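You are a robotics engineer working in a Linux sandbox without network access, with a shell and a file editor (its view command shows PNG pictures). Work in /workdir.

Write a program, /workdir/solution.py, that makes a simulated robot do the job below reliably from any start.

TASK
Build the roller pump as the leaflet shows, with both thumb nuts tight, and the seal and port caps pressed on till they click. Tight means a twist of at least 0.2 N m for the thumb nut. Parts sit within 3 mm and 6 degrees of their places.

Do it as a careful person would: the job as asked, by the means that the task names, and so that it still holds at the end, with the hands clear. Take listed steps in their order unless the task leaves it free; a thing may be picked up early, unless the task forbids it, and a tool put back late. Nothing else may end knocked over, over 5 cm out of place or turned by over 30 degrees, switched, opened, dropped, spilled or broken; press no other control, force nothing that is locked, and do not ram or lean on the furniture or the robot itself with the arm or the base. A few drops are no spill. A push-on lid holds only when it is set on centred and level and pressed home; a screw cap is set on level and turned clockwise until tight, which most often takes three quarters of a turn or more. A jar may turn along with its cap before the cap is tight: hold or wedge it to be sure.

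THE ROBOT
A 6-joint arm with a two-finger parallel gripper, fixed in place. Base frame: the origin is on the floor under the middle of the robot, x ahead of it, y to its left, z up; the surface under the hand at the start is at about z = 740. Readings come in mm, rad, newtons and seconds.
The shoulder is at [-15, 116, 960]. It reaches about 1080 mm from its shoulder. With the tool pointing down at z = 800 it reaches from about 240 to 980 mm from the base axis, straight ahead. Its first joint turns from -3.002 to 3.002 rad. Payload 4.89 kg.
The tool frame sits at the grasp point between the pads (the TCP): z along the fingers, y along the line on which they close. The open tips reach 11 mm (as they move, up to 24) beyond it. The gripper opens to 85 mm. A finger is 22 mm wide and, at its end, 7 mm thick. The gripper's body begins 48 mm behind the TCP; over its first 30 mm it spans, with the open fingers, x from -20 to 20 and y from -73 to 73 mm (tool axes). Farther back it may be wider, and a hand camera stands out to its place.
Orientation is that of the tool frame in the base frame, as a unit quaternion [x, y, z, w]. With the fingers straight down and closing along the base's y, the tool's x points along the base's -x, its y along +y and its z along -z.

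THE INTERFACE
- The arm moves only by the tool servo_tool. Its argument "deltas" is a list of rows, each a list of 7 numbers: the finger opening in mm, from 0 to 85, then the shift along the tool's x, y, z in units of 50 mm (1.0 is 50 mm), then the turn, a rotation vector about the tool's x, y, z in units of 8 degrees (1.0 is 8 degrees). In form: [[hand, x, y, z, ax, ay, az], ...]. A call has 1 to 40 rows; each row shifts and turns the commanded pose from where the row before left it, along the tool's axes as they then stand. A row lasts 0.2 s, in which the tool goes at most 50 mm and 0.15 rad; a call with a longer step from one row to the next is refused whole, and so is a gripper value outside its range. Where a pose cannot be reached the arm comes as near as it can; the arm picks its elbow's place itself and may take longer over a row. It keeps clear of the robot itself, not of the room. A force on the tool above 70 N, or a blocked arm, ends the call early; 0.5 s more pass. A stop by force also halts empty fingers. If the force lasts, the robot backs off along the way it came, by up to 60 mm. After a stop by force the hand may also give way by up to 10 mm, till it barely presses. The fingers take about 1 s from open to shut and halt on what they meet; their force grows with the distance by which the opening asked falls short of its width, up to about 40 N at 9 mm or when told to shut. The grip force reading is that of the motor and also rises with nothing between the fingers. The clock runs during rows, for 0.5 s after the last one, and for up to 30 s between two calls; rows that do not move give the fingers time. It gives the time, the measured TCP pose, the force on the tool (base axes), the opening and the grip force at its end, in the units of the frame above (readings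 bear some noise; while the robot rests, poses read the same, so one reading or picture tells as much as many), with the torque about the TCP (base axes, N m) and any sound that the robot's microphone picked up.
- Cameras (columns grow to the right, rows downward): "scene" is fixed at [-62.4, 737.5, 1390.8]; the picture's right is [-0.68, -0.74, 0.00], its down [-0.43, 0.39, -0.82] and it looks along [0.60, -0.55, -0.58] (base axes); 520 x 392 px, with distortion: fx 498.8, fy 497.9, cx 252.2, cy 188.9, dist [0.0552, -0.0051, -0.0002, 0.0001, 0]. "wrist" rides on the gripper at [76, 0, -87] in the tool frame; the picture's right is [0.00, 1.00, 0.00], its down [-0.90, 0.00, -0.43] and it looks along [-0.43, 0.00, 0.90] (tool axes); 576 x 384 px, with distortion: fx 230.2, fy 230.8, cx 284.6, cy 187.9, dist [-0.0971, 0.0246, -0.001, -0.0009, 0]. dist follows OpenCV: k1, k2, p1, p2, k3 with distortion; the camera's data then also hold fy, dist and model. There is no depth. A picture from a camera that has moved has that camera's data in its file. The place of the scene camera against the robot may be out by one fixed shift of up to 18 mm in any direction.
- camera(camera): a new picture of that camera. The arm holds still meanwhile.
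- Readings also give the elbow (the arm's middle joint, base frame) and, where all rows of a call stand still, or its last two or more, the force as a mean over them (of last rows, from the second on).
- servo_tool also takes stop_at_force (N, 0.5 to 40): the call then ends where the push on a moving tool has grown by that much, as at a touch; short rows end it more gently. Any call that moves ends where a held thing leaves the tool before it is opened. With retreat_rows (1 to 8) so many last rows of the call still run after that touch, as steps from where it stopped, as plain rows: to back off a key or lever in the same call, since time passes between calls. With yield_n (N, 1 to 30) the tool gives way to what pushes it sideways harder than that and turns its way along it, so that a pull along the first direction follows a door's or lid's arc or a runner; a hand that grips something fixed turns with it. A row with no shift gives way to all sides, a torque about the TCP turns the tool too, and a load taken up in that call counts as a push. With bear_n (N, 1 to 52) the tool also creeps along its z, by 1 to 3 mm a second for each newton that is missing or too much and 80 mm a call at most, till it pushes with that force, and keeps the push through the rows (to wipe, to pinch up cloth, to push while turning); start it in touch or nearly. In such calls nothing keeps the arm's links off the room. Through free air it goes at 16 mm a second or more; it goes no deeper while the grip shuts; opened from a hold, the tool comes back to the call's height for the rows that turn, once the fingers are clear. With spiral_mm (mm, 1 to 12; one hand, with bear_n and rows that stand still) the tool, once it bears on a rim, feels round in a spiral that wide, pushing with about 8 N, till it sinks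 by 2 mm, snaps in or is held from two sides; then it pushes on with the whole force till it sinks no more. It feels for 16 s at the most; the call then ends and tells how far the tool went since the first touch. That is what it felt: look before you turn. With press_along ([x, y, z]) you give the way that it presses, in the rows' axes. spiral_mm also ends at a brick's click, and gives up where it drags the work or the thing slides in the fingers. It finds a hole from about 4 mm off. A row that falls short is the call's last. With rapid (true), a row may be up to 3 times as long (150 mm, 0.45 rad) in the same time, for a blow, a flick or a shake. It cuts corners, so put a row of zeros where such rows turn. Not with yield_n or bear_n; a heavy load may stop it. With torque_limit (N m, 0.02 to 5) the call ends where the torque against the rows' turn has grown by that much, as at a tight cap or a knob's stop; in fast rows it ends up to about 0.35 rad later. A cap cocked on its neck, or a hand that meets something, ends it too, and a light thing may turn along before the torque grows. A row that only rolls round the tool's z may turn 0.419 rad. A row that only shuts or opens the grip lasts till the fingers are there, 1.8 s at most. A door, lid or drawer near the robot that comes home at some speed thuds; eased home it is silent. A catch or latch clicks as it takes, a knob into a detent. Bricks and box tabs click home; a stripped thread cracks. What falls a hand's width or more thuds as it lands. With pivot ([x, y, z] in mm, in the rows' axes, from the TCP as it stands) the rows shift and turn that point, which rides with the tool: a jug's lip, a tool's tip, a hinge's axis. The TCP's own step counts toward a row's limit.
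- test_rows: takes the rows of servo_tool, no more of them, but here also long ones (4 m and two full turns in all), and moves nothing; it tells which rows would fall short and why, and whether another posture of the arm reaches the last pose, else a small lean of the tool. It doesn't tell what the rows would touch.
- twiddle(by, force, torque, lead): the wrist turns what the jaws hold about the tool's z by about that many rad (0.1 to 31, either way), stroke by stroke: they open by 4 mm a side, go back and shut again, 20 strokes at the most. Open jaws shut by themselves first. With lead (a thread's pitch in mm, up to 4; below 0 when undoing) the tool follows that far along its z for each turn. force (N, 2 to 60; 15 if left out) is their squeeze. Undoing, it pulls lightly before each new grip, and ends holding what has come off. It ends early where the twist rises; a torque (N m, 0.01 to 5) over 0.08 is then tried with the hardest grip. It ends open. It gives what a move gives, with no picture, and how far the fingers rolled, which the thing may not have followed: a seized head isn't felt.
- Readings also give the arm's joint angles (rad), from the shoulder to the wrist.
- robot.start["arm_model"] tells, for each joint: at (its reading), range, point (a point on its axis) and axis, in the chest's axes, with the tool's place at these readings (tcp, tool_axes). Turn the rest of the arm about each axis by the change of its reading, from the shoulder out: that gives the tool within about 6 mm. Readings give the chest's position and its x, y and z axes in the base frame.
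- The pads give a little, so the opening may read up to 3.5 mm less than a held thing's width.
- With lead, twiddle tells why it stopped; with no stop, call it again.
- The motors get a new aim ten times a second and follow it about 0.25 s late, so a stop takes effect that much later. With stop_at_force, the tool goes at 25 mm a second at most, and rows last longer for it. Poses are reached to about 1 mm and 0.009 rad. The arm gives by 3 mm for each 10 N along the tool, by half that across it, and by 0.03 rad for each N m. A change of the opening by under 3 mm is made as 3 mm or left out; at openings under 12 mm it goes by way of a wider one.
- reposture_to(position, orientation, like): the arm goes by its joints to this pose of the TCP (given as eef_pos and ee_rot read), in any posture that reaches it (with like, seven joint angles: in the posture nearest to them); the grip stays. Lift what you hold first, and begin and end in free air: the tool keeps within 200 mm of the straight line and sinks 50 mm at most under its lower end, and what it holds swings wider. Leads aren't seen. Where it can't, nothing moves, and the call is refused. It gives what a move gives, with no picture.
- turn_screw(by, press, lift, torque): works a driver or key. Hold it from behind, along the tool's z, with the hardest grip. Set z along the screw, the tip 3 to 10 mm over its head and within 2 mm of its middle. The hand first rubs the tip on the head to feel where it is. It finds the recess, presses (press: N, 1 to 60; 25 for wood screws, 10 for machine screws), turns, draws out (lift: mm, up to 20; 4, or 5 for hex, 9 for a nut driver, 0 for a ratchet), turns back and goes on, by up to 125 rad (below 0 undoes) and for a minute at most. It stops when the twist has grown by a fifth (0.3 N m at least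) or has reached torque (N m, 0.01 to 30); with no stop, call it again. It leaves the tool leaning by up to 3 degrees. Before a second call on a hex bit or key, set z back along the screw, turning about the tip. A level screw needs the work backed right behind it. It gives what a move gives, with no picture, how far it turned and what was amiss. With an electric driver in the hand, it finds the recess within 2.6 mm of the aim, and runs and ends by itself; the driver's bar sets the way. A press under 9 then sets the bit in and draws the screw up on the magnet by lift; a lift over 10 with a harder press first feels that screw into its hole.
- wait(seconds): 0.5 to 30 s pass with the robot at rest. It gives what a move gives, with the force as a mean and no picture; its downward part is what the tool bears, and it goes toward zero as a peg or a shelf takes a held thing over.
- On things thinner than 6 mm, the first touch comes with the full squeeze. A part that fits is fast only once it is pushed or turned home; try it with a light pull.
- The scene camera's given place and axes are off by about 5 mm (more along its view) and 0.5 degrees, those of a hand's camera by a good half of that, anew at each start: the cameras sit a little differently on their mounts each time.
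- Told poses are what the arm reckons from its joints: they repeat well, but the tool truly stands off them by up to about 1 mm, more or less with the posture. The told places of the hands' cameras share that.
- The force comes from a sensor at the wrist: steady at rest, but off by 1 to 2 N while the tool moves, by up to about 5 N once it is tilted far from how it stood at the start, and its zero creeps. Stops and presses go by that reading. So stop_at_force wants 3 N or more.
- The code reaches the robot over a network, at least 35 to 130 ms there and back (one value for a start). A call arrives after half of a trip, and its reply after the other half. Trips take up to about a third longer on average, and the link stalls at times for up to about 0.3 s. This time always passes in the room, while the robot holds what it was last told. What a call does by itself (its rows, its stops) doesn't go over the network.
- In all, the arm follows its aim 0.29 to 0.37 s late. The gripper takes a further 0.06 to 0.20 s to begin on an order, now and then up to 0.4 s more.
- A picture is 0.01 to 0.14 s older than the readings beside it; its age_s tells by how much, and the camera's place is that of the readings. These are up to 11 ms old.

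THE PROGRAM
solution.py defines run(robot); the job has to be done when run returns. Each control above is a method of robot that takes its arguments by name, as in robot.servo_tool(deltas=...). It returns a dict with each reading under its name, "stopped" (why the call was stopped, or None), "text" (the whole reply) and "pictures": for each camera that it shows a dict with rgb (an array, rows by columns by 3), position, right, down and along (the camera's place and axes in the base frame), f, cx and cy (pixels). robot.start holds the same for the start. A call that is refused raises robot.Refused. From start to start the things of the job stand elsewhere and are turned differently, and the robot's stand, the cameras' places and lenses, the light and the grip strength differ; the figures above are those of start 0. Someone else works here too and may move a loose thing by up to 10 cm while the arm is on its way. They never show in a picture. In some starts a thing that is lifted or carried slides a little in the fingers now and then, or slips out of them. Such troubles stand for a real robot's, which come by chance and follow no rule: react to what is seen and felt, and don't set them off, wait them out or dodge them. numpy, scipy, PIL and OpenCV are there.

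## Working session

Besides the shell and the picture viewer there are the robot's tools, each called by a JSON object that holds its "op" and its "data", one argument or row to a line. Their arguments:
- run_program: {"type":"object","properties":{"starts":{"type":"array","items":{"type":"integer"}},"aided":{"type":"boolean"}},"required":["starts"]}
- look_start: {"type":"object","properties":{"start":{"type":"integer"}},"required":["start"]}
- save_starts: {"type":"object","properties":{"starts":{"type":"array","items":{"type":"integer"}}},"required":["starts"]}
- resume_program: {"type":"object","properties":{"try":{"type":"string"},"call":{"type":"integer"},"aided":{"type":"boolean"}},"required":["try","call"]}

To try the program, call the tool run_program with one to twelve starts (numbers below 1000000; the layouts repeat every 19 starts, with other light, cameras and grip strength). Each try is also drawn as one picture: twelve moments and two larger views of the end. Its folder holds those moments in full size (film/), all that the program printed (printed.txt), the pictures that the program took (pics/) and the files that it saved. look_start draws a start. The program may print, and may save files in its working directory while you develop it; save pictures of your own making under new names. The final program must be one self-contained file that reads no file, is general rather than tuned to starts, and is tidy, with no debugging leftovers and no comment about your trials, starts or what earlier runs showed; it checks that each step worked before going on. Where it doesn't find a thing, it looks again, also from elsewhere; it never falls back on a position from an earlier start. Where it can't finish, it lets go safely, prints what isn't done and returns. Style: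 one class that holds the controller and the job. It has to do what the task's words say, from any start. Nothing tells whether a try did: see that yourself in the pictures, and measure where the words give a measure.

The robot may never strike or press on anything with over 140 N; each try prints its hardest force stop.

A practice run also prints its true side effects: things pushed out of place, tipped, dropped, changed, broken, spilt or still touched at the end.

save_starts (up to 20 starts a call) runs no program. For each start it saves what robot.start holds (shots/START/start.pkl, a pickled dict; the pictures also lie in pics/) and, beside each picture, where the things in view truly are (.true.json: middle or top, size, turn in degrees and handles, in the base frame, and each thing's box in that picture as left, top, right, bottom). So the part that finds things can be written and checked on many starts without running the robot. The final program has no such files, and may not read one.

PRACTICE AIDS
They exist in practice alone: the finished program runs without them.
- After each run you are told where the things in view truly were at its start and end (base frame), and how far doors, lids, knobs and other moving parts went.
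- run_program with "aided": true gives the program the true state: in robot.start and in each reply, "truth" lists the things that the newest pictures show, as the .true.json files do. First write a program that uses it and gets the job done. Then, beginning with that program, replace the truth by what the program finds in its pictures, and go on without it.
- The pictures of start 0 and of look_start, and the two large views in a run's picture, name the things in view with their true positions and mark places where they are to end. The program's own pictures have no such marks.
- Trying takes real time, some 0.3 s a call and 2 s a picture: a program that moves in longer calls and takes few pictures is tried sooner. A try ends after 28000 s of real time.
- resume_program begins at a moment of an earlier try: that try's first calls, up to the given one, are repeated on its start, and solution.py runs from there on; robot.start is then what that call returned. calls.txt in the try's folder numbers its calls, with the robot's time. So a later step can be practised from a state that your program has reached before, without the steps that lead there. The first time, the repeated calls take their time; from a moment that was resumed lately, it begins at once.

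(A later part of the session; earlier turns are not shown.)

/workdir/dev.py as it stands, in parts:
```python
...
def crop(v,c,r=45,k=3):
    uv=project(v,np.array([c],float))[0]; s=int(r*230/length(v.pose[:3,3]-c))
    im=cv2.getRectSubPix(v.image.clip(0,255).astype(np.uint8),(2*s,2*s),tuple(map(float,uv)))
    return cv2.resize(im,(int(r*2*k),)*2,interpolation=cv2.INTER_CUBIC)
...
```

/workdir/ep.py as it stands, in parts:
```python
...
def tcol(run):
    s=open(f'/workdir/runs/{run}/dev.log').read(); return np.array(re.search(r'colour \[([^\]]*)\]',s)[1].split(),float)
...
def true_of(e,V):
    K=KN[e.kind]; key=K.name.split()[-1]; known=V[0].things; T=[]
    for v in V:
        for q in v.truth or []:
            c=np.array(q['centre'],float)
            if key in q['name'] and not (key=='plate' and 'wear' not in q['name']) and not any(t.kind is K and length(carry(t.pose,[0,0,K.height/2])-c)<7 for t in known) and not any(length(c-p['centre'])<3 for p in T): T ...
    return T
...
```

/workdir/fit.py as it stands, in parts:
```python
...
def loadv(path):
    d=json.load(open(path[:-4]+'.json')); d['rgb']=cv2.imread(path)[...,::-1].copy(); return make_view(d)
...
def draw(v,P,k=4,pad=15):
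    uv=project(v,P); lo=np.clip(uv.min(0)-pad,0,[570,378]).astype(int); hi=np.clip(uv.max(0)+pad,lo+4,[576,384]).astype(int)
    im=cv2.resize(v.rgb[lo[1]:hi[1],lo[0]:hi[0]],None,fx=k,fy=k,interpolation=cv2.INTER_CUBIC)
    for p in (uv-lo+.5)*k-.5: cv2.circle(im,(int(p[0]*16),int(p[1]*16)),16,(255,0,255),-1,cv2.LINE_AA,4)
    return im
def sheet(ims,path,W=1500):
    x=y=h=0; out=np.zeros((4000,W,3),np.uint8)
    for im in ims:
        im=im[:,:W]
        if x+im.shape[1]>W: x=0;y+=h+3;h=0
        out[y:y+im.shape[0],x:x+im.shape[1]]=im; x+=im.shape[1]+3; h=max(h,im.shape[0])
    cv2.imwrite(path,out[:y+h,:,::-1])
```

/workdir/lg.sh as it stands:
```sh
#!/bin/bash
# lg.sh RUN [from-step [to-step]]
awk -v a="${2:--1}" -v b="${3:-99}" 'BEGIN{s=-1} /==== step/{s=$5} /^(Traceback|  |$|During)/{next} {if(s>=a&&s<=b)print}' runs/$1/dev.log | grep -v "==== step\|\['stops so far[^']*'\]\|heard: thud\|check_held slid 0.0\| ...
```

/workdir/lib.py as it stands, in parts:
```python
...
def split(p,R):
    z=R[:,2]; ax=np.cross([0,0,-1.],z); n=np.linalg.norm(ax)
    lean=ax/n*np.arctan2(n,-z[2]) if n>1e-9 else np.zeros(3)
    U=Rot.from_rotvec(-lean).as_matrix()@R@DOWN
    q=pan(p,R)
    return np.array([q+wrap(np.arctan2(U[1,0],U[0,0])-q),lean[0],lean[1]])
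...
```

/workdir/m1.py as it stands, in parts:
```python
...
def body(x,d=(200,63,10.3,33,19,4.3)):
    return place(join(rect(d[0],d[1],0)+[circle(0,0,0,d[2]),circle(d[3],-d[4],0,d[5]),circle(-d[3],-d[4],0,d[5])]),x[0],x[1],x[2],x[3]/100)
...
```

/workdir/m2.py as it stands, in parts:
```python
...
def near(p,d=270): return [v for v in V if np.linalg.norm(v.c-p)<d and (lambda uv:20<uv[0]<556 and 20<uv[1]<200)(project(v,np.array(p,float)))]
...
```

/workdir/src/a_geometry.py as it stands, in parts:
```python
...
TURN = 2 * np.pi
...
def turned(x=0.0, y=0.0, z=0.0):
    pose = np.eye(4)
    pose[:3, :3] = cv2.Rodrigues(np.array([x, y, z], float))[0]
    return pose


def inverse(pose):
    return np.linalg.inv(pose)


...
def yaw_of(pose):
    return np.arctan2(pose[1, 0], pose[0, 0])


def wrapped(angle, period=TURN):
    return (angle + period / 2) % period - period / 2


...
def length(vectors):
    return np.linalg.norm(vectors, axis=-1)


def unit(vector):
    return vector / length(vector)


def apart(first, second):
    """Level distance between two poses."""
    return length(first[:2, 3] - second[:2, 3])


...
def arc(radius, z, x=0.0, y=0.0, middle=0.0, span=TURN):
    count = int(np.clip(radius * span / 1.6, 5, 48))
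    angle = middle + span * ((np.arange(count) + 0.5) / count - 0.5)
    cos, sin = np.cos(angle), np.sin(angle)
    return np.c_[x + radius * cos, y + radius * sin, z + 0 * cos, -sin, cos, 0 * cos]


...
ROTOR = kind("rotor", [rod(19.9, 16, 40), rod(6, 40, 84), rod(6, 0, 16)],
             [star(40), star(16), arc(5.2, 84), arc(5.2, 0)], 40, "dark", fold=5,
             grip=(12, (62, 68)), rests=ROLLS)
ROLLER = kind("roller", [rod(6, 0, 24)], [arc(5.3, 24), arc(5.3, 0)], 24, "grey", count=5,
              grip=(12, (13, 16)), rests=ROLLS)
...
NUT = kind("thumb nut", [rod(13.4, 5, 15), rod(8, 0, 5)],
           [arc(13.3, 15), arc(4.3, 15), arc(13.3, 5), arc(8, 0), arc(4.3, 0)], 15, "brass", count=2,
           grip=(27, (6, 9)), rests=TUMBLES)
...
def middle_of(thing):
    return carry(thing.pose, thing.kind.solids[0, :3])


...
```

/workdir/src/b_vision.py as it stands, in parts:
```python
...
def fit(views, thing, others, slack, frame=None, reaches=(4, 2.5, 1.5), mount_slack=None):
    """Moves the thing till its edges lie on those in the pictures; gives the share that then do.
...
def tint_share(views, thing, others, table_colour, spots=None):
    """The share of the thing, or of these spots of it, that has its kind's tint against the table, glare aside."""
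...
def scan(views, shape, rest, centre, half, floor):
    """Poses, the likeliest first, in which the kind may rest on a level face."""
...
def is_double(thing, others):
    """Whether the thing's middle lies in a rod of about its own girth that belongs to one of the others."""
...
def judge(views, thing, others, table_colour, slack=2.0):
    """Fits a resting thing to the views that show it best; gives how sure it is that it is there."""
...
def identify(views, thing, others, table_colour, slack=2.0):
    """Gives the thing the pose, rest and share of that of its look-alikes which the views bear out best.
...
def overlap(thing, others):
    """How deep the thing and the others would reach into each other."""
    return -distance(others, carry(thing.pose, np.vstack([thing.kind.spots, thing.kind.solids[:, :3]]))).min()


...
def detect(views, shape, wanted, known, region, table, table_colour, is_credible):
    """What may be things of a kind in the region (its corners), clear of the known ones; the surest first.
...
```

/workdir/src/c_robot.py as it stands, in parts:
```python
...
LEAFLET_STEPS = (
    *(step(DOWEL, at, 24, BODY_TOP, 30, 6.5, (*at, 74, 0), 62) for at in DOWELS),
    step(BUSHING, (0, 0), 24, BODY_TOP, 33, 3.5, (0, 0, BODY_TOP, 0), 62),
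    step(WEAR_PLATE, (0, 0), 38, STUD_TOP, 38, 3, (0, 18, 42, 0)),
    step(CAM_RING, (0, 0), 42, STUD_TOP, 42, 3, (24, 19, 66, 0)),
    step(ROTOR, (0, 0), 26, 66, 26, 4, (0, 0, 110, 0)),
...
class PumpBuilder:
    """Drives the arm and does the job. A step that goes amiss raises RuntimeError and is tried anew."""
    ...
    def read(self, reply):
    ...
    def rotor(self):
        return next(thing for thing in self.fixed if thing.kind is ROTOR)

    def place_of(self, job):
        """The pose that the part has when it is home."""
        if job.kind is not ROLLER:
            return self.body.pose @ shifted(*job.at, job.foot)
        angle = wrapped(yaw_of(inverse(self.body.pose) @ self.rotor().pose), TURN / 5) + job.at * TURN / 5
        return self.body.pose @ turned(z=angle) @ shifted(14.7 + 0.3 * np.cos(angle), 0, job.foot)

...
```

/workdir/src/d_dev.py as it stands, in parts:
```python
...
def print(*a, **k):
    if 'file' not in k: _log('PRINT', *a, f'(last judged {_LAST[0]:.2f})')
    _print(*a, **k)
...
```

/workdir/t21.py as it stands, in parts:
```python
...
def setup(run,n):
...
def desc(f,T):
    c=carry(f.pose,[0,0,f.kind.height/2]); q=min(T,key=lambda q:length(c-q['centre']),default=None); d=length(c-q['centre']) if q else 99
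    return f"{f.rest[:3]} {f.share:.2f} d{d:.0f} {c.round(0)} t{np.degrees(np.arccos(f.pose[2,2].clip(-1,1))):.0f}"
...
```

{"op": "run_program", "data": {
  "starts": [56,57,58,59,60,61,62,63,64,65],
  "aided": true
}}

```text
start 56: the program ran to its end; ended at 2335 s after 913 calls; force stops 0; side effects: none; picture: runs/027_start56/film.png
truly, at the start (base frame, mm): bronze bushing middle [726.0, 293.0, 747.0], turned -130.0 degrees; pump dowel middle [754.0, 567.0, 773.0], turned -90.0 degrees; pump dowel middle [754.0, 391.0, 773.0], turned -90.0 degrees; pump rotor middle [694.0, 198.0, 782.0], turned 56.0 degrees; pump roller middle [739.0, 326.0, 746.0], turned 88.0 degrees; pump roller middle [760.0, 628.0, 752.0], turned -100.0 degrees; pump roller middle [914.0, 279.0, 752.0], turned 100.0 degrees; pump roller middle [702.0, 627.0, 752.0], turned -14.0 degrees; pump roller middle [602.0, 388.0, 752.0], turned -15.0 degrees; brass wear plate middle [617.0, 43.0, 756.0], turned -83.0 degrees; cam ring middle [720.0, 14.0, 752.0], turned -91.0 degrees; pump cover middle [818.0, -231.0, 748.0], turned -105.0 degrees; thick washer middle [628.0, -49.0, 756.0], turned -83.0 degrees; thick washer middle [635.0, -98.0, 756.0], turned -83.0 degrees; thumb nut middle [917.0, 11.0, 747.0], turned 135.0 degrees; port cap middle [722.0, -130.0, 749.0], turned -69.0 degrees
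truly, at the end (base frame, mm): pump dowel middle [791.0, 167.0, 789.0], turned -150.0 degrees; pump dowel middle [791.0, 233.0, 789.0], turned -72.0 degrees; pump rotor middle [810.0, 201.0, 808.0], turned -92.0 degrees; brass wear plate middle [810.0, 200.0, 780.0], turned -90.0 degrees; cam ring middle [810.0, 200.0, 794.0], turned -90.0 degrees; pump cover middle [810.0, 200.0, 814.0], turned -90.0 degrees; thick washer middle [810.0, 156.0, 820.0], turned -63.0 degrees; thumb nut middle [810.0, 156.0, 829.0], turned 141.0 degrees; port cap middle [810.0, 116.0, 795.0], turned -119.0 degrees; thumb nut middle [810.0, 244.0, 829.0], turned -173.0 degrees; port cap middle [810.0, 284.0, 795.0], turned 36.0 degrees; shaft seal middle [810.0, 200.0, 825.0], turned 54.0 degrees; parts board middle [756.0, 479.0, 750.0], turned -90.0 degrees; leaflet middle [1071.0, 211.0, 873.0], turned -94.0 degrees; plate rest middle [624.0, -7.0, 747.0], turned -83.0 degrees
the dowel slipped; trying again
the dowel isn't where it was; trying again
the dowel slipped; trying again
the wear plate slipped; trying again
the roller slipped; trying again
the thumb nut slipped; trying again
The pump is built.

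start 57: the program ran to its end; ended at 2321 s after 943 calls; force stops 0; side effects: none; picture: runs/027_start57/film.png
truly, at the start (base frame, mm): bronze bushing middle [574.0, 346.0, 747.0], turned -155.0 degrees; pump dowel middle [549.0, 618.0, 773.0], turned -94.0 degrees; pump dowel middle [538.0, 442.0, 773.0], turned -94.0 degrees; pump rotor middle [494.0, 323.0, 782.0], turned 94.0 degrees; pump roller middle [440.0, 491.0, 752.0], turned -131.0 degrees; pump roller middle [419.0, 260.0, 752.0], turned -16.0 degrees; pump roller middle [700.0, 292.0, 760.0], turned 7.0 degrees; pump roller middle [622.0, 442.0, 752.0], turned 127.0 degrees; pump roller middle [537.0, 249.0, 752.0], turned 115.0 degrees; brass wear plate middle [507.0, 37.0, 756.0], turned -87.0 degrees; cam ring middle [617.0, 16.0, 752.0], turned -99.0 degrees; pump cover middle [726.0, 13.0, 748.0], turned 47.0 degrees; thick washer middle [512.0, -55.0, 756.0], turned -87.0 degrees; thick washer middle [515.0, -105.0, 756.0], turned -87.0 degrees; thumb nut middle [431.0, -62.0, 747.0], turned 146.0 degrees; port cap middle [752.0, 188.0, 749.0], turned 123.0 degrees
truly, at the end (base frame, mm): pump dowel middle [641.0, 217.0, 789.0], turned -164.0 degrees; pump dowel middle [641.0, 283.0, 789.0], turned -123.0 degrees; pump rotor middle [660.0, 250.0, 808.0], turned 53.0 degrees; brass wear plate middle [660.0, 250.0, 780.0], turned -90.0 degrees; cam ring middle [660.0, 250.0, 794.0], turned -90.0 degrees; pump cover middle [660.0, 250.0, 814.0], turned -90.0 degrees; thumb nut middle [660.0, 206.0, 829.0], turned 168.0 degrees; port cap middle [660.0, 334.0, 795.0], turned 176.0 degrees; thumb nut middle [660.0, 294.0, 829.0], turned 145.0 degrees; port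 cap middle [660.0, 166.0, 795.0], turned -66.0 degrees; shaft seal middle [660.0, 250.0, 825.0], turned 26.0 degrees; parts board middle [546.0, 530.0, 750.0], turned -94.0 degrees; leaflet middle [958.0, 310.0, 873.0], turned -87.0 degrees; plate rest middle [510.0, -13.0, 747.0], turned -87.0 degrees
the dowel slipped; trying again
the wear plate slipped; trying again
the fingers missed the wear plate; trying again
the roller slipped; trying again
the cover slipped; trying again
the washer slipped; trying again
the thumb nut slipped; trying again
The pump is built.

start 58: the program ran to its end; ended at 2344 s after 1018 calls; force stops 0; side effects: none; picture: runs/027_start58/film.png
truly, at the start (base frame, mm): bronze bushing middle [596.0, 280.0, 747.0], turned 131.0 degrees; pump dowel middle [691.0, 515.0, 773.0], turned -94.0 degrees; pump dowel middle [678.0, 339.0, 773.0], turned -94.0 degrees; pump rotor middle [728.0, 219.0, 759.0], turned 78.0 degrees; pump roller middle [496.0, 478.0, 752.0], turned -127.0 degrees; pump roller middle [475.0, 180.0, 752.0], turned -62.0 degrees; pump roller middle [437.0, 262.0, 752.0], turned 115.0 degrees; pump roller middle [603.0, 605.0, 752.0], turned 66.0 degrees; pump roller middle [747.0, 173.0, 752.0], turned -111.0 degrees; brass wear plate middle [490.0, -96.0, 756.0], turned -99.0 degrees; cam ring middle [477.0, 59.0, 752.0], turned -147.0 degrees; pump cover middle [736.0, -167.0, 748.0], turned 72.0 degrees; thick washer middle [475.0, -187.0, 756.0], turned -99.0 degrees; thick washer middle [467.0, -236.0, 756.0], turned -99.0 degrees; thumb nut middle [513.0, -370.0, 747.0], turned 176.0 degrees; port cap middle [524.0, 167.0, 749.0], turned -85.0 degrees
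truly, at the end (base frame, mm): pump dowel middle [641.0, 183.0, 789.0], turned -94.0 degrees; pump dowel middle [641.0, 117.0, 789.0], turned -135.0 degrees; pump rotor middle [660.0, 151.0, 808.0], turned -92.0 degrees; brass wear plate middle [660.0, 150.0, 780.0], turned -90.0 degrees; cam ring middle [660.0, 150.0, 794.0], turned -90.0 degrees; pump cover middle [660.0, 150.0, 814.0], turned -90.0 degrees; thick washer middle [660.0, 194.0, 820.0], turned -147.0 degrees; thumb nut middle [660.0, 106.0, 829.0], turned -146.0 degrees; port cap middle [524.0, 167.0, 749.0], turned -85.0 degrees; thumb nut middle [563.0, 107.0, 754.0], turned 0.0 degrees; port cap middle [614.0, -246.0, 749.0], turned -151.0 degrees; shaft seal middle [798.0, -297.0, 746.0], turned -100.0 degrees; plate rest middle [482.0, -145.0, 747.0], turned -99.0 degrees; leaflet middle [931.0, 255.0, 873.0], turned -98.0 degrees; parts board middle [686.0, 427.0, 750.0], turned -94.0 degrees
the dowel slipped; trying again
the bushing slipped; trying again
the wear plate slipped; trying again
the rotor slipped; trying again
the roller slipped; trying again
the washer slipped; trying again
the thumb nut slipped; trying again
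Stopped: the thumb nut is nowhere to be seen. Not put in: thumb nut, seal, port cap, port cap.

start 59: the program ran to its end; ended at 3775 s after 1543 calls; force stops 0; side effects: none; picture: runs/027_start59/film.png
truly, at the start (base frame, mm): bronze bushing middle [633.0, 609.0, 747.0], turned 28.0 degrees; pump dowel middle [611.0, 546.0, 773.0], turned -94.0 degrees; pump dowel middle [598.0, 371.0, 773.0], turned -94.0 degrees; pump rotor middle [811.0, 269.0, 782.0], turned 145.0 degrees; pump roller middle [675.0, 622.0, 752.0], turned -91.0 degrees; pump roller middle [777.0, 134.0, 746.0], turned 80.0 degrees; pump roller middle [642.0, 193.0, 752.0], turned -101.0 degrees; pump roller middle [501.0, 151.0, 752.0], turned 57.0 degrees; pump roller middle [571.0, 319.0, 752.0], turned -156.0 degrees; brass wear plate middle [552.0, -10.0, 756.0], turned -93.0 degrees; cam ring middle [691.0, 0.0, 752.0], turned 162.0 degrees; pump cover middle [778.0, -245.0, 748.0], turned -9.0 degrees; thick washer middle [548.0, -102.0, 756.0], turned -93.0 degrees; thick washer middle [545.0, -152.0, 756.0], turned -93.0 degrees; thumb nut middle [642.0, 254.0, 747.0], turned -134.0 degrees; port cap middle [830.0, -58.0, 749.0], turned -27.0 degrees
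truly, at the end (base frame, mm): pump dowel middle [691.0, 233.0, 789.0], turned -23.0 degrees; pump dowel middle [691.0, 167.0, 789.0], turned -146.0 degrees; pump rotor middle [711.0, 200.0, 808.0], turned 123.0 degrees; brass wear plate middle [710.0, 200.0, 780.0], turned 91.0 degrees; cam ring middle [710.0, 200.0, 794.0], turned -90.0 degrees; pump cover middle [710.0, 200.0, 814.0], turned -90.0 degrees; thick washer middle [710.0, 155.0, 820.0], turned -73.0 degrees; thumb nut middle [710.0, 244.0, 829.0], turned -131.0 degrees; port cap middle [710.0, 284.0, 795.0], turned 63.0 degrees; thumb nut middle [710.0, 156.0, 829.0], turned 163.0 degrees; port cap middle [710.0, 116.0, 795.0], turned 49.0 degrees; shaft seal middle [710.0, 200.0, 825.0], turned 140.0 degrees; parts board middle [606.0, 458.0, 750.0], turned -94.0 degrees; leaflet middle [980.0, 181.0, 873.0], turned -90.0 degrees; plate rest middle [549.0, -63.0, 747.0], turned -92.0 degrees
the dowel slipped; trying again
the wear plate slipped; trying again
the wear plate slipped; trying again
the cam ring slipped; trying again
the rotor slipped; trying again
the rotor isn't where it was; trying again
the fingers missed the rotor; trying again
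the roller slipped; trying again
the roller slipped; trying again
the roller slipped; trying again
the roller isn't where it was; trying again
the thumb nut slipped; trying again
the seal slipped; trying again
The pump is built.

start 60: the program ran to its end; ended at 3172 s after 1181 calls; force stops 0; side effects: none; picture: runs/027_start60/film.png
truly, at the start (base frame, mm): bronze bushing middle [817.0, 581.0, 747.0], turned 119.0 degrees; pump dowel middle [691.0, 541.0, 773.0], turned -91.0 degrees; pump dowel middle [688.0, 365.0, 773.0], turned -91.0 degrees; pump rotor middle [557.0, 609.0, 782.0], turned -4.0 degrees; pump roller middle [581.0, 437.0, 752.0], turned -130.0 degrees; pump roller middle [851.0, 441.0, 752.0], turned -46.0 degrees; pump roller middle [544.0, 326.0, 752.0], turned 111.0 degrees; pump roller middle [795.0, 350.0, 746.0], turned 102.0 degrees; brass wear plate middle [623.0, -20.0, 756.0], turned -84.0 degrees; cam ring middle [752.0, -82.0, 752.0], turned 114.0 degrees; pump cover middle [607.0, -291.0, 748.0], turned -130.0 degrees; thick washer middle [633.0, -112.0, 756.0], turned -84.0 degrees; thick washer middle [638.0, -161.0, 756.0], turned -84.0 degrees; thumb nut middle [662.0, 226.0, 747.0], turned -142.0 degrees; port cap middle [882.0, -145.0, 749.0], turned 38.0 degrees; thumb nut middle [602.0, 198.0, 747.0], turned -166.0 degrees
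truly, at the end (base frame, mm): pump dowel middle [741.0, 167.0, 789.0], turned -151.0 degrees; pump dowel middle [741.0, 233.0, 789.0], turned 167.0 degrees; pump rotor middle [760.0, 200.0, 808.0], turned 54.0 degrees; brass wear plate middle [760.0, 200.0, 780.0], turned -90.0 degrees; cam ring middle [760.0, 201.0, 794.0], turned -90.0 degrees; pump cover middle [760.0, 200.0, 814.0], turned -90.0 degrees; thick washer middle [759.0, 156.0, 820.0], turned -74.0 degrees; thumb nut middle [760.0, 244.0, 829.0], turned 132.0 degrees; port cap middle [760.0, 284.0, 795.0], turned -156.0 degrees; thumb nut middle [760.0, 156.0, 829.0], turned 179.0 degrees; port cap middle [760.0, 116.0, 795.0], turned -129.0 degrees; shaft seal middle [760.0, 200.0, 825.0], turned 50.0 degrees; parts board middle [692.0, 453.0, 750.0], turned -91.0 degrees; leaflet middle [1022.0, 264.0, 873.0], turned -80.0 degrees; plate rest middle [628.0, -70.0, 747.0], turned -84.0 degrees
the dowel slipped; trying again
the dowel slipped; trying again
the rotor slipped; trying again
the rotor isn't where it was; trying again
the roller slipped; trying again
the cover slipped; trying again
the thumb nut slipped; trying again
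the port cap slipped; trying again
The pump is built.

start 61: the program ran to its end; ended at 2580 s after 1029 calls; force stops 0; side effects: none; picture: runs/027_start61/film.png
truly, at the start (base frame, mm): bronze bushing middle [487.0, 559.0, 747.0], turned -176.0 degrees; pump dowel middle [629.0, 515.0, 773.0], turned -96.0 degrees; pump dowel middle [610.0, 340.0, 773.0], turned -96.0 degrees; pump rotor middle [779.0, 209.0, 782.0], turned -96.0 degrees; pump roller middle [505.0, 317.0, 752.0], turned -85.0 degrees; pump roller middle [742.0, 370.0, 752.0], turned 123.0 degrees; pump roller middle [615.0, 242.0, 760.0], turned -72.0 degrees; pump roller middle [482.0, 503.0, 752.0], turned 125.0 degrees; pump roller middle [605.0, 166.0, 752.0], turned -109.0 degrees; brass wear plate middle [527.0, -59.0, 756.0], turned -96.0 degrees; cam ring middle [497.0, 225.0, 752.0], turned 25.0 degrees; pump cover middle [506.0, 92.0, 748.0], turned -148.0 degrees; thick washer middle [518.0, -151.0, 756.0], turned -96.0 degrees; thick washer middle [513.0, -201.0, 756.0], turned -96.0 degrees; thumb nut middle [566.0, -278.0, 747.0], turned -178.0 degrees; port cap middle [716.0, -190.0, 749.0], turned -34.0 degrees
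truly, at the end (base frame, mm): pump dowel middle [641.0, 183.0, 789.0], turned -86.0 degrees; pump dowel middle [641.0, 117.0, 789.0], turned -146.0 degrees; pump rotor middle [660.0, 150.0, 808.0], turned -91.0 degrees; pump roller middle [512.0, 222.0, 746.0], turned 10.0 degrees; brass wear plate middle [660.0, 150.0, 780.0], turned -90.0 degrees; cam ring middle [660.0, 150.0, 794.0], turned -90.0 degrees; pump cover middle [660.0, 150.0, 814.0], turned -90.0 degrees; thick washer middle [660.0, 106.0, 820.0], turned -75.0 degrees; thumb nut middle [660.0, 106.0, 829.0], turned -134.0 degrees; port cap middle [660.0, 234.0, 795.0], turned -11.0 degrees; thumb nut middle [660.0, 194.0, 829.0], turned 42.0 degrees; port cap middle [660.0, 66.0, 795.0], turned -12.0 degrees; shaft seal middle [660.0, 150.0, 825.0], turned -170.0 degrees; parts board middle [621.0, 428.0, 750.0], turned -96.0 degrees; leaflet middle [950.0, 203.0, 873.0], turned -85.0 degrees; plate rest middle [522.0, -109.0, 747.0], turned -96.0 degrees
the wear plate slipped; trying again
the roller slipped; trying again
the roller slipped; trying again
the cover slipped; trying again
the port cap slipped; trying again
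the port cap slipped; trying again
The pump is built.

start 62: the program ran to its end; ended at 2396 s after 1097 calls; force stops 0; side effects: none; picture: runs/027_start62/film.png
truly, at the start (base frame, mm): bronze bushing middle [483.0, 423.0, 747.0], turned -139.0 degrees; pump dowel middle [669.0, 582.0, 773.0], turned -95.0 degrees; pump dowel middle [653.0, 407.0, 773.0], turned -95.0 degrees; pump rotor middle [506.0, 496.0, 782.0], turned 83.0 degrees; pump roller middle [652.0, 237.0, 752.0], turned 56.0 degrees; pump roller middle [728.0, 314.0, 760.0], turned 142.0 degrees; pump roller middle [834.0, 276.0, 752.0], turned 154.0 degrees; pump roller middle [625.0, 177.0, 752.0], turned -77.0 degrees; pump roller middle [789.0, 165.0, 752.0], turned 173.0 degrees; brass wear plate middle [531.0, -18.0, 756.0], turned -94.0 degrees; cam ring middle [642.0, 8.0, 752.0], turned 101.0 degrees; pump cover middle [784.0, -92.0, 748.0], turned -49.0 degrees; thick washer middle [525.0, -110.0, 756.0], turned -94.0 degrees; thick washer middle [521.0, -160.0, 756.0], turned -94.0 degrees; thumb nut middle [592.0, 122.0, 747.0], turned -92.0 degrees; port cap middle [577.0, 239.0, 749.0], turned 69.0 degrees
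truly, at the end (base frame, mm): pump dowel middle [691.0, 233.0, 789.0], turned -96.0 degrees; pump dowel middle [691.0, 167.0, 789.0], turned -170.0 degrees; pump rotor middle [710.0, 199.0, 808.0], turned 127.0 degrees; pump roller middle [695.0, 195.0, 794.0], turned 74.0 degrees; pump roller middle [718.0, 212.0, 794.0], turned 123.0 degrees; pump roller middle [702.0, 211.0, 794.0], turned 93.0 degrees; pump roller middle [882.0, 241.0, 746.0], turned -178.0 degrees; pump roller middle [725.0, 195.0, 794.0], turned -33.0 degrees; brass wear plate middle [710.0, 200.0, 780.0], turned -90.0 degrees; cam ring middle [710.0, 200.0, 794.0], turned -90.0 degrees; pump cover middle [791.0, 146.0, 767.0], turned -94.0 degrees; thick washer middle [525.0, -110.0, 756.0], turned -94.0 degrees; thick washer middle [521.0, -160.0, 756.0], turned -94.0 degrees; thumb nut middle [592.0, 122.0, 747.0], turned -92.0 degrees; port cap middle [649.0, 182.0, 749.0], turned -4.0 degrees; thumb nut middle [813.0, 127.0, 747.0], turned -87.0 degrees
the dowel slipped; trying again
the rotor slipped; trying again
the roller slipped; trying again
the roller slipped; trying again
the roller slipped; trying again
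the cover slipped; trying again
no room to take the cover; trying again
the cover isn't where it was; trying again
Stopped: the cover is nowhere to be seen. Not put in: cover, washer, washer, thumb nut, thumb nut, seal, port cap, port cap.

start 63: the program ran to its end; ended at 2982 s after 1279 calls; force stops 0; side effects: none; picture: runs/027_start63/film.png
truly, at the start (base frame, mm): bronze bushing middle [488.0, 185.0, 759.0], turned -171.0 degrees; pump dowel middle [670.0, 563.0, 773.0], turned -71.0 degrees; pump dowel middle [727.0, 397.0, 773.0], turned -71.0 degrees; pump rotor middle [468.0, 392.0, 782.0], turned -44.0 degrees; pump roller middle [544.0, 300.0, 752.0], turned -92.0 degrees; pump roller middle [669.0, 317.0, 760.0], turned 103.0 degrees; pump roller middle [512.0, 633.0, 752.0], turned 107.0 degrees; pump roller middle [627.0, 647.0, 752.0], turned -76.0 degrees; pump roller middle [493.0, 86.0, 752.0], turned 15.0 degrees; brass wear plate middle [484.0, -39.0, 756.0], turned -88.0 degrees; cam ring middle [622.0, -2.0, 752.0], turned -115.0 degrees; pump cover middle [525.0, 189.0, 748.0], turned 37.0 degrees; thick washer middle [487.0, -131.0, 756.0], turned -88.0 degrees; thick washer middle [489.0, -181.0, 756.0], turned -88.0 degrees; thumb nut middle [429.0, 173.0, 747.0], turned 108.0 degrees; port cap middle [642.0, -164.0, 749.0], turned 33.0 degrees
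truly, at the end (base frame, mm): pump dowel middle [641.0, 233.0, 789.0], turned -117.0 degrees; pump dowel middle [641.0, 167.0, 789.0], turned -121.0 degrees; pump rotor middle [660.0, 201.0, 808.0], turned -90.0 degrees; brass wear plate middle [660.0, 200.0, 780.0], turned -90.0 degrees; cam ring middle [661.0, 200.0, 794.0], turned -90.0 degrees; pump cover middle [660.0, 200.0, 814.0], turned -90.0 degrees; thick washer middle [660.0, 243.0, 820.0], turned -58.0 degrees; thumb nut middle [835.0, 218.0, 754.0], turned 3.0 degrees; port cap middle [642.0, -164.0, 749.0], turned 33.0 degrees; thumb nut middle [660.0, 156.0, 829.0], turned 102.0 degrees; port cap middle [569.0, -127.0, 749.0], turned 126.0 degrees; shaft seal middle [769.0, -119.0, 746.0], turned -41.0 degrees; plate rest middle [486.0, -88.0, 747.0], turned -88.0 degrees; leaflet middle [944.0, 240.0, 873.0], turned -90.0 degrees
the dowel slipped; trying again
the rotor slipped; trying again
the roller slipped; trying again
the fingers missed the roller; trying again
the roller slipped; trying again
the thumb nut slipped; trying again
the thumb nut slipped; trying again
the thumb nut slipped; trying again
Stopped: the thumb nut is nowhere to be seen. Not put in: thumb nut, seal, port cap, port cap.

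start 64: the program ran to its end; ended at 948 s after 450 calls; force stops 0; side effects: none; picture: runs/027_start64/film.png
truly, at the start (base frame, mm): bronze bushing middle [779.0, 352.0, 747.0], turned -3.0 degrees; pump dowel middle [554.0, 464.0, 773.0], turned -72.0 degrees; pump dowel middle [609.0, 297.0, 773.0], turned -72.0 degrees; pump rotor middle [867.0, 435.0, 782.0], turned -83.0 degrees; pump roller middle [610.0, 190.0, 752.0], turned -92.0 degrees; pump roller middle [497.0, 227.0, 752.0], turned 49.0 degrees; pump roller middle [803.0, 390.0, 752.0], turned 134.0 degrees; pump roller middle [489.0, 125.0, 752.0], turned -150.0 degrees; pump roller middle [644.0, 136.0, 752.0], turned 52.0 degrees; brass wear plate middle [520.0, -27.0, 756.0], turned -85.0 degrees; cam ring middle [695.0, -117.0, 752.0], turned 114.0 degrees; pump cover middle [569.0, -339.0, 748.0], turned -99.0 degrees; thick washer middle [528.0, -119.0, 756.0], turned -85.0 degrees; thick washer middle [533.0, -169.0, 756.0], turned -85.0 degrees; thumb nut middle [518.0, -228.0, 747.0], turned -174.0 degrees; port cap middle [616.0, 37.0, 749.0], turned 9.0 degrees
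truly, at the end (base frame, mm): bronze bushing middle [779.0, 352.0, 747.0], turned -3.0 degrees; pump dowel middle [691.0, 117.0, 789.0], turned -131.0 degrees; pump dowel middle [650.0, 136.0, 744.0], turned 166.0 degrees; pump rotor middle [867.0, 435.0, 782.0], turned -83.0 degrees; pump roller middle [610.0, 190.0, 752.0], turned -92.0 degrees; pump roller middle [497.0, 227.0, 752.0], turned 49.0 degrees; pump roller middle [803.0, 390.0, 752.0], turned 134.0 degrees; pump roller middle [489.0, 125.0, 752.0], turned -150.0 degrees; pump roller middle [640.0, 136.0, 752.0], turned 33.0 degrees; brass wear plate middle [520.0, -27.0, 756.0], turned -85.0 degrees; cam ring middle [695.0, -117.0, 752.0], turned 114.0 degrees; pump cover middle [569.0, -339.0, 748.0], turned -99.0 degrees; thick washer middle [528.0, -119.0, 756.0], turned -85.0 degrees; thick washer middle [533.0, -169.0, 756.0], turned -85.0 degrees; thumb nut middle [518.0, -228.0, 747.0], turned -174.0 degrees; port cap middle [616.0, 37.0, 749.0], turned 9.0 degrees
the dowel slipped; trying again
the fingers missed the dowel; trying again
the fingers missed the dowel; trying again
Stopped: the dowel is nowhere to be seen. Not put in: dowel, bushing, wear plate, cam ring, rotor, roller, roller, roller, roller, roller, cover, washer, washer, thumb nut, thumb nut, seal, port cap, port cap.

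start 65: the program ran to its end; ended at 2037 s after 836 calls; force stops 0; side effects: none; picture: runs/027_start65/film.png
truly, at the start (base frame, mm): bronze bushing middle [623.0, 249.0, 747.0], turned 30.0 degrees; pump dowel middle [650.0, 513.0, 773.0], turned -90.0 degrees; pump dowel middle [650.0, 337.0, 773.0], turned -90.0 degrees; pump rotor middle [793.0, 395.0, 782.0], turned 88.0 degrees; pump roller middle [660.0, 292.0, 752.0], turned 100.0 degrees; pump roller middle [638.0, 157.0, 752.0], turned -111.0 degrees; pump roller middle [625.0, 560.0, 752.0], turned -150.0 degrees; pump roller middle [772.0, 250.0, 752.0], turned 15.0 degrees; pump roller middle [561.0, 582.0, 752.0], turned -167.0 degrees; brass wear plate middle [538.0, -100.0, 756.0], turned -97.0 degrees; cam ring middle [641.0, -87.0, 752.0], turned -104.0 degrees; pump cover middle [660.0, -285.0, 748.0], turned 127.0 degrees; thick washer middle [526.0, -191.0, 756.0], turned -97.0 degrees; thick washer middle [520.0, -241.0, 756.0], turned -97.0 degrees; thumb nut middle [567.0, 168.0, 747.0], turned 106.0 degrees; port cap middle [585.0, 120.0, 749.0], turned 17.0 degrees
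truly, at the end (base frame, mm): pump dowel middle [691.0, 183.0, 789.0], turned -99.0 degrees; pump dowel middle [691.0, 117.0, 789.0], turned -150.0 degrees; pump rotor middle [710.0, 150.0, 808.0], turned 52.0 degrees; brass wear plate middle [710.0, 150.0, 780.0], turned -90.0 degrees; cam ring middle [709.0, 150.0, 794.0], turned -90.0 degrees; pump cover middle [710.0, 150.0, 814.0], turned -90.0 degrees; thick washer middle [710.0, 106.0, 820.0], turned -78.0 degrees; thumb nut middle [710.0, 106.0, 829.0], turned 122.0 degrees; port cap middle [710.0, 234.0, 795.0], turned 64.0 degrees; thumb nut middle [710.0, 194.0, 829.0], turned 131.0 degrees; port cap middle [710.0, 66.0, 795.0], turned -41.0 degrees; shaft seal middle [710.0, 150.0, 825.0], turned 71.0 degrees; leaflet middle [936.0, 226.0, 873.0], turned -93.0 degrees; parts board middle [652.0, 425.0, 750.0], turned -90.0 degrees
the dowel slipped; trying again
the bushing slipped; trying again
the cam ring isn't where it was; trying again
the roller slipped; trying again
the cover slipped; trying again
the washer slipped; trying again
The pump is built.
```

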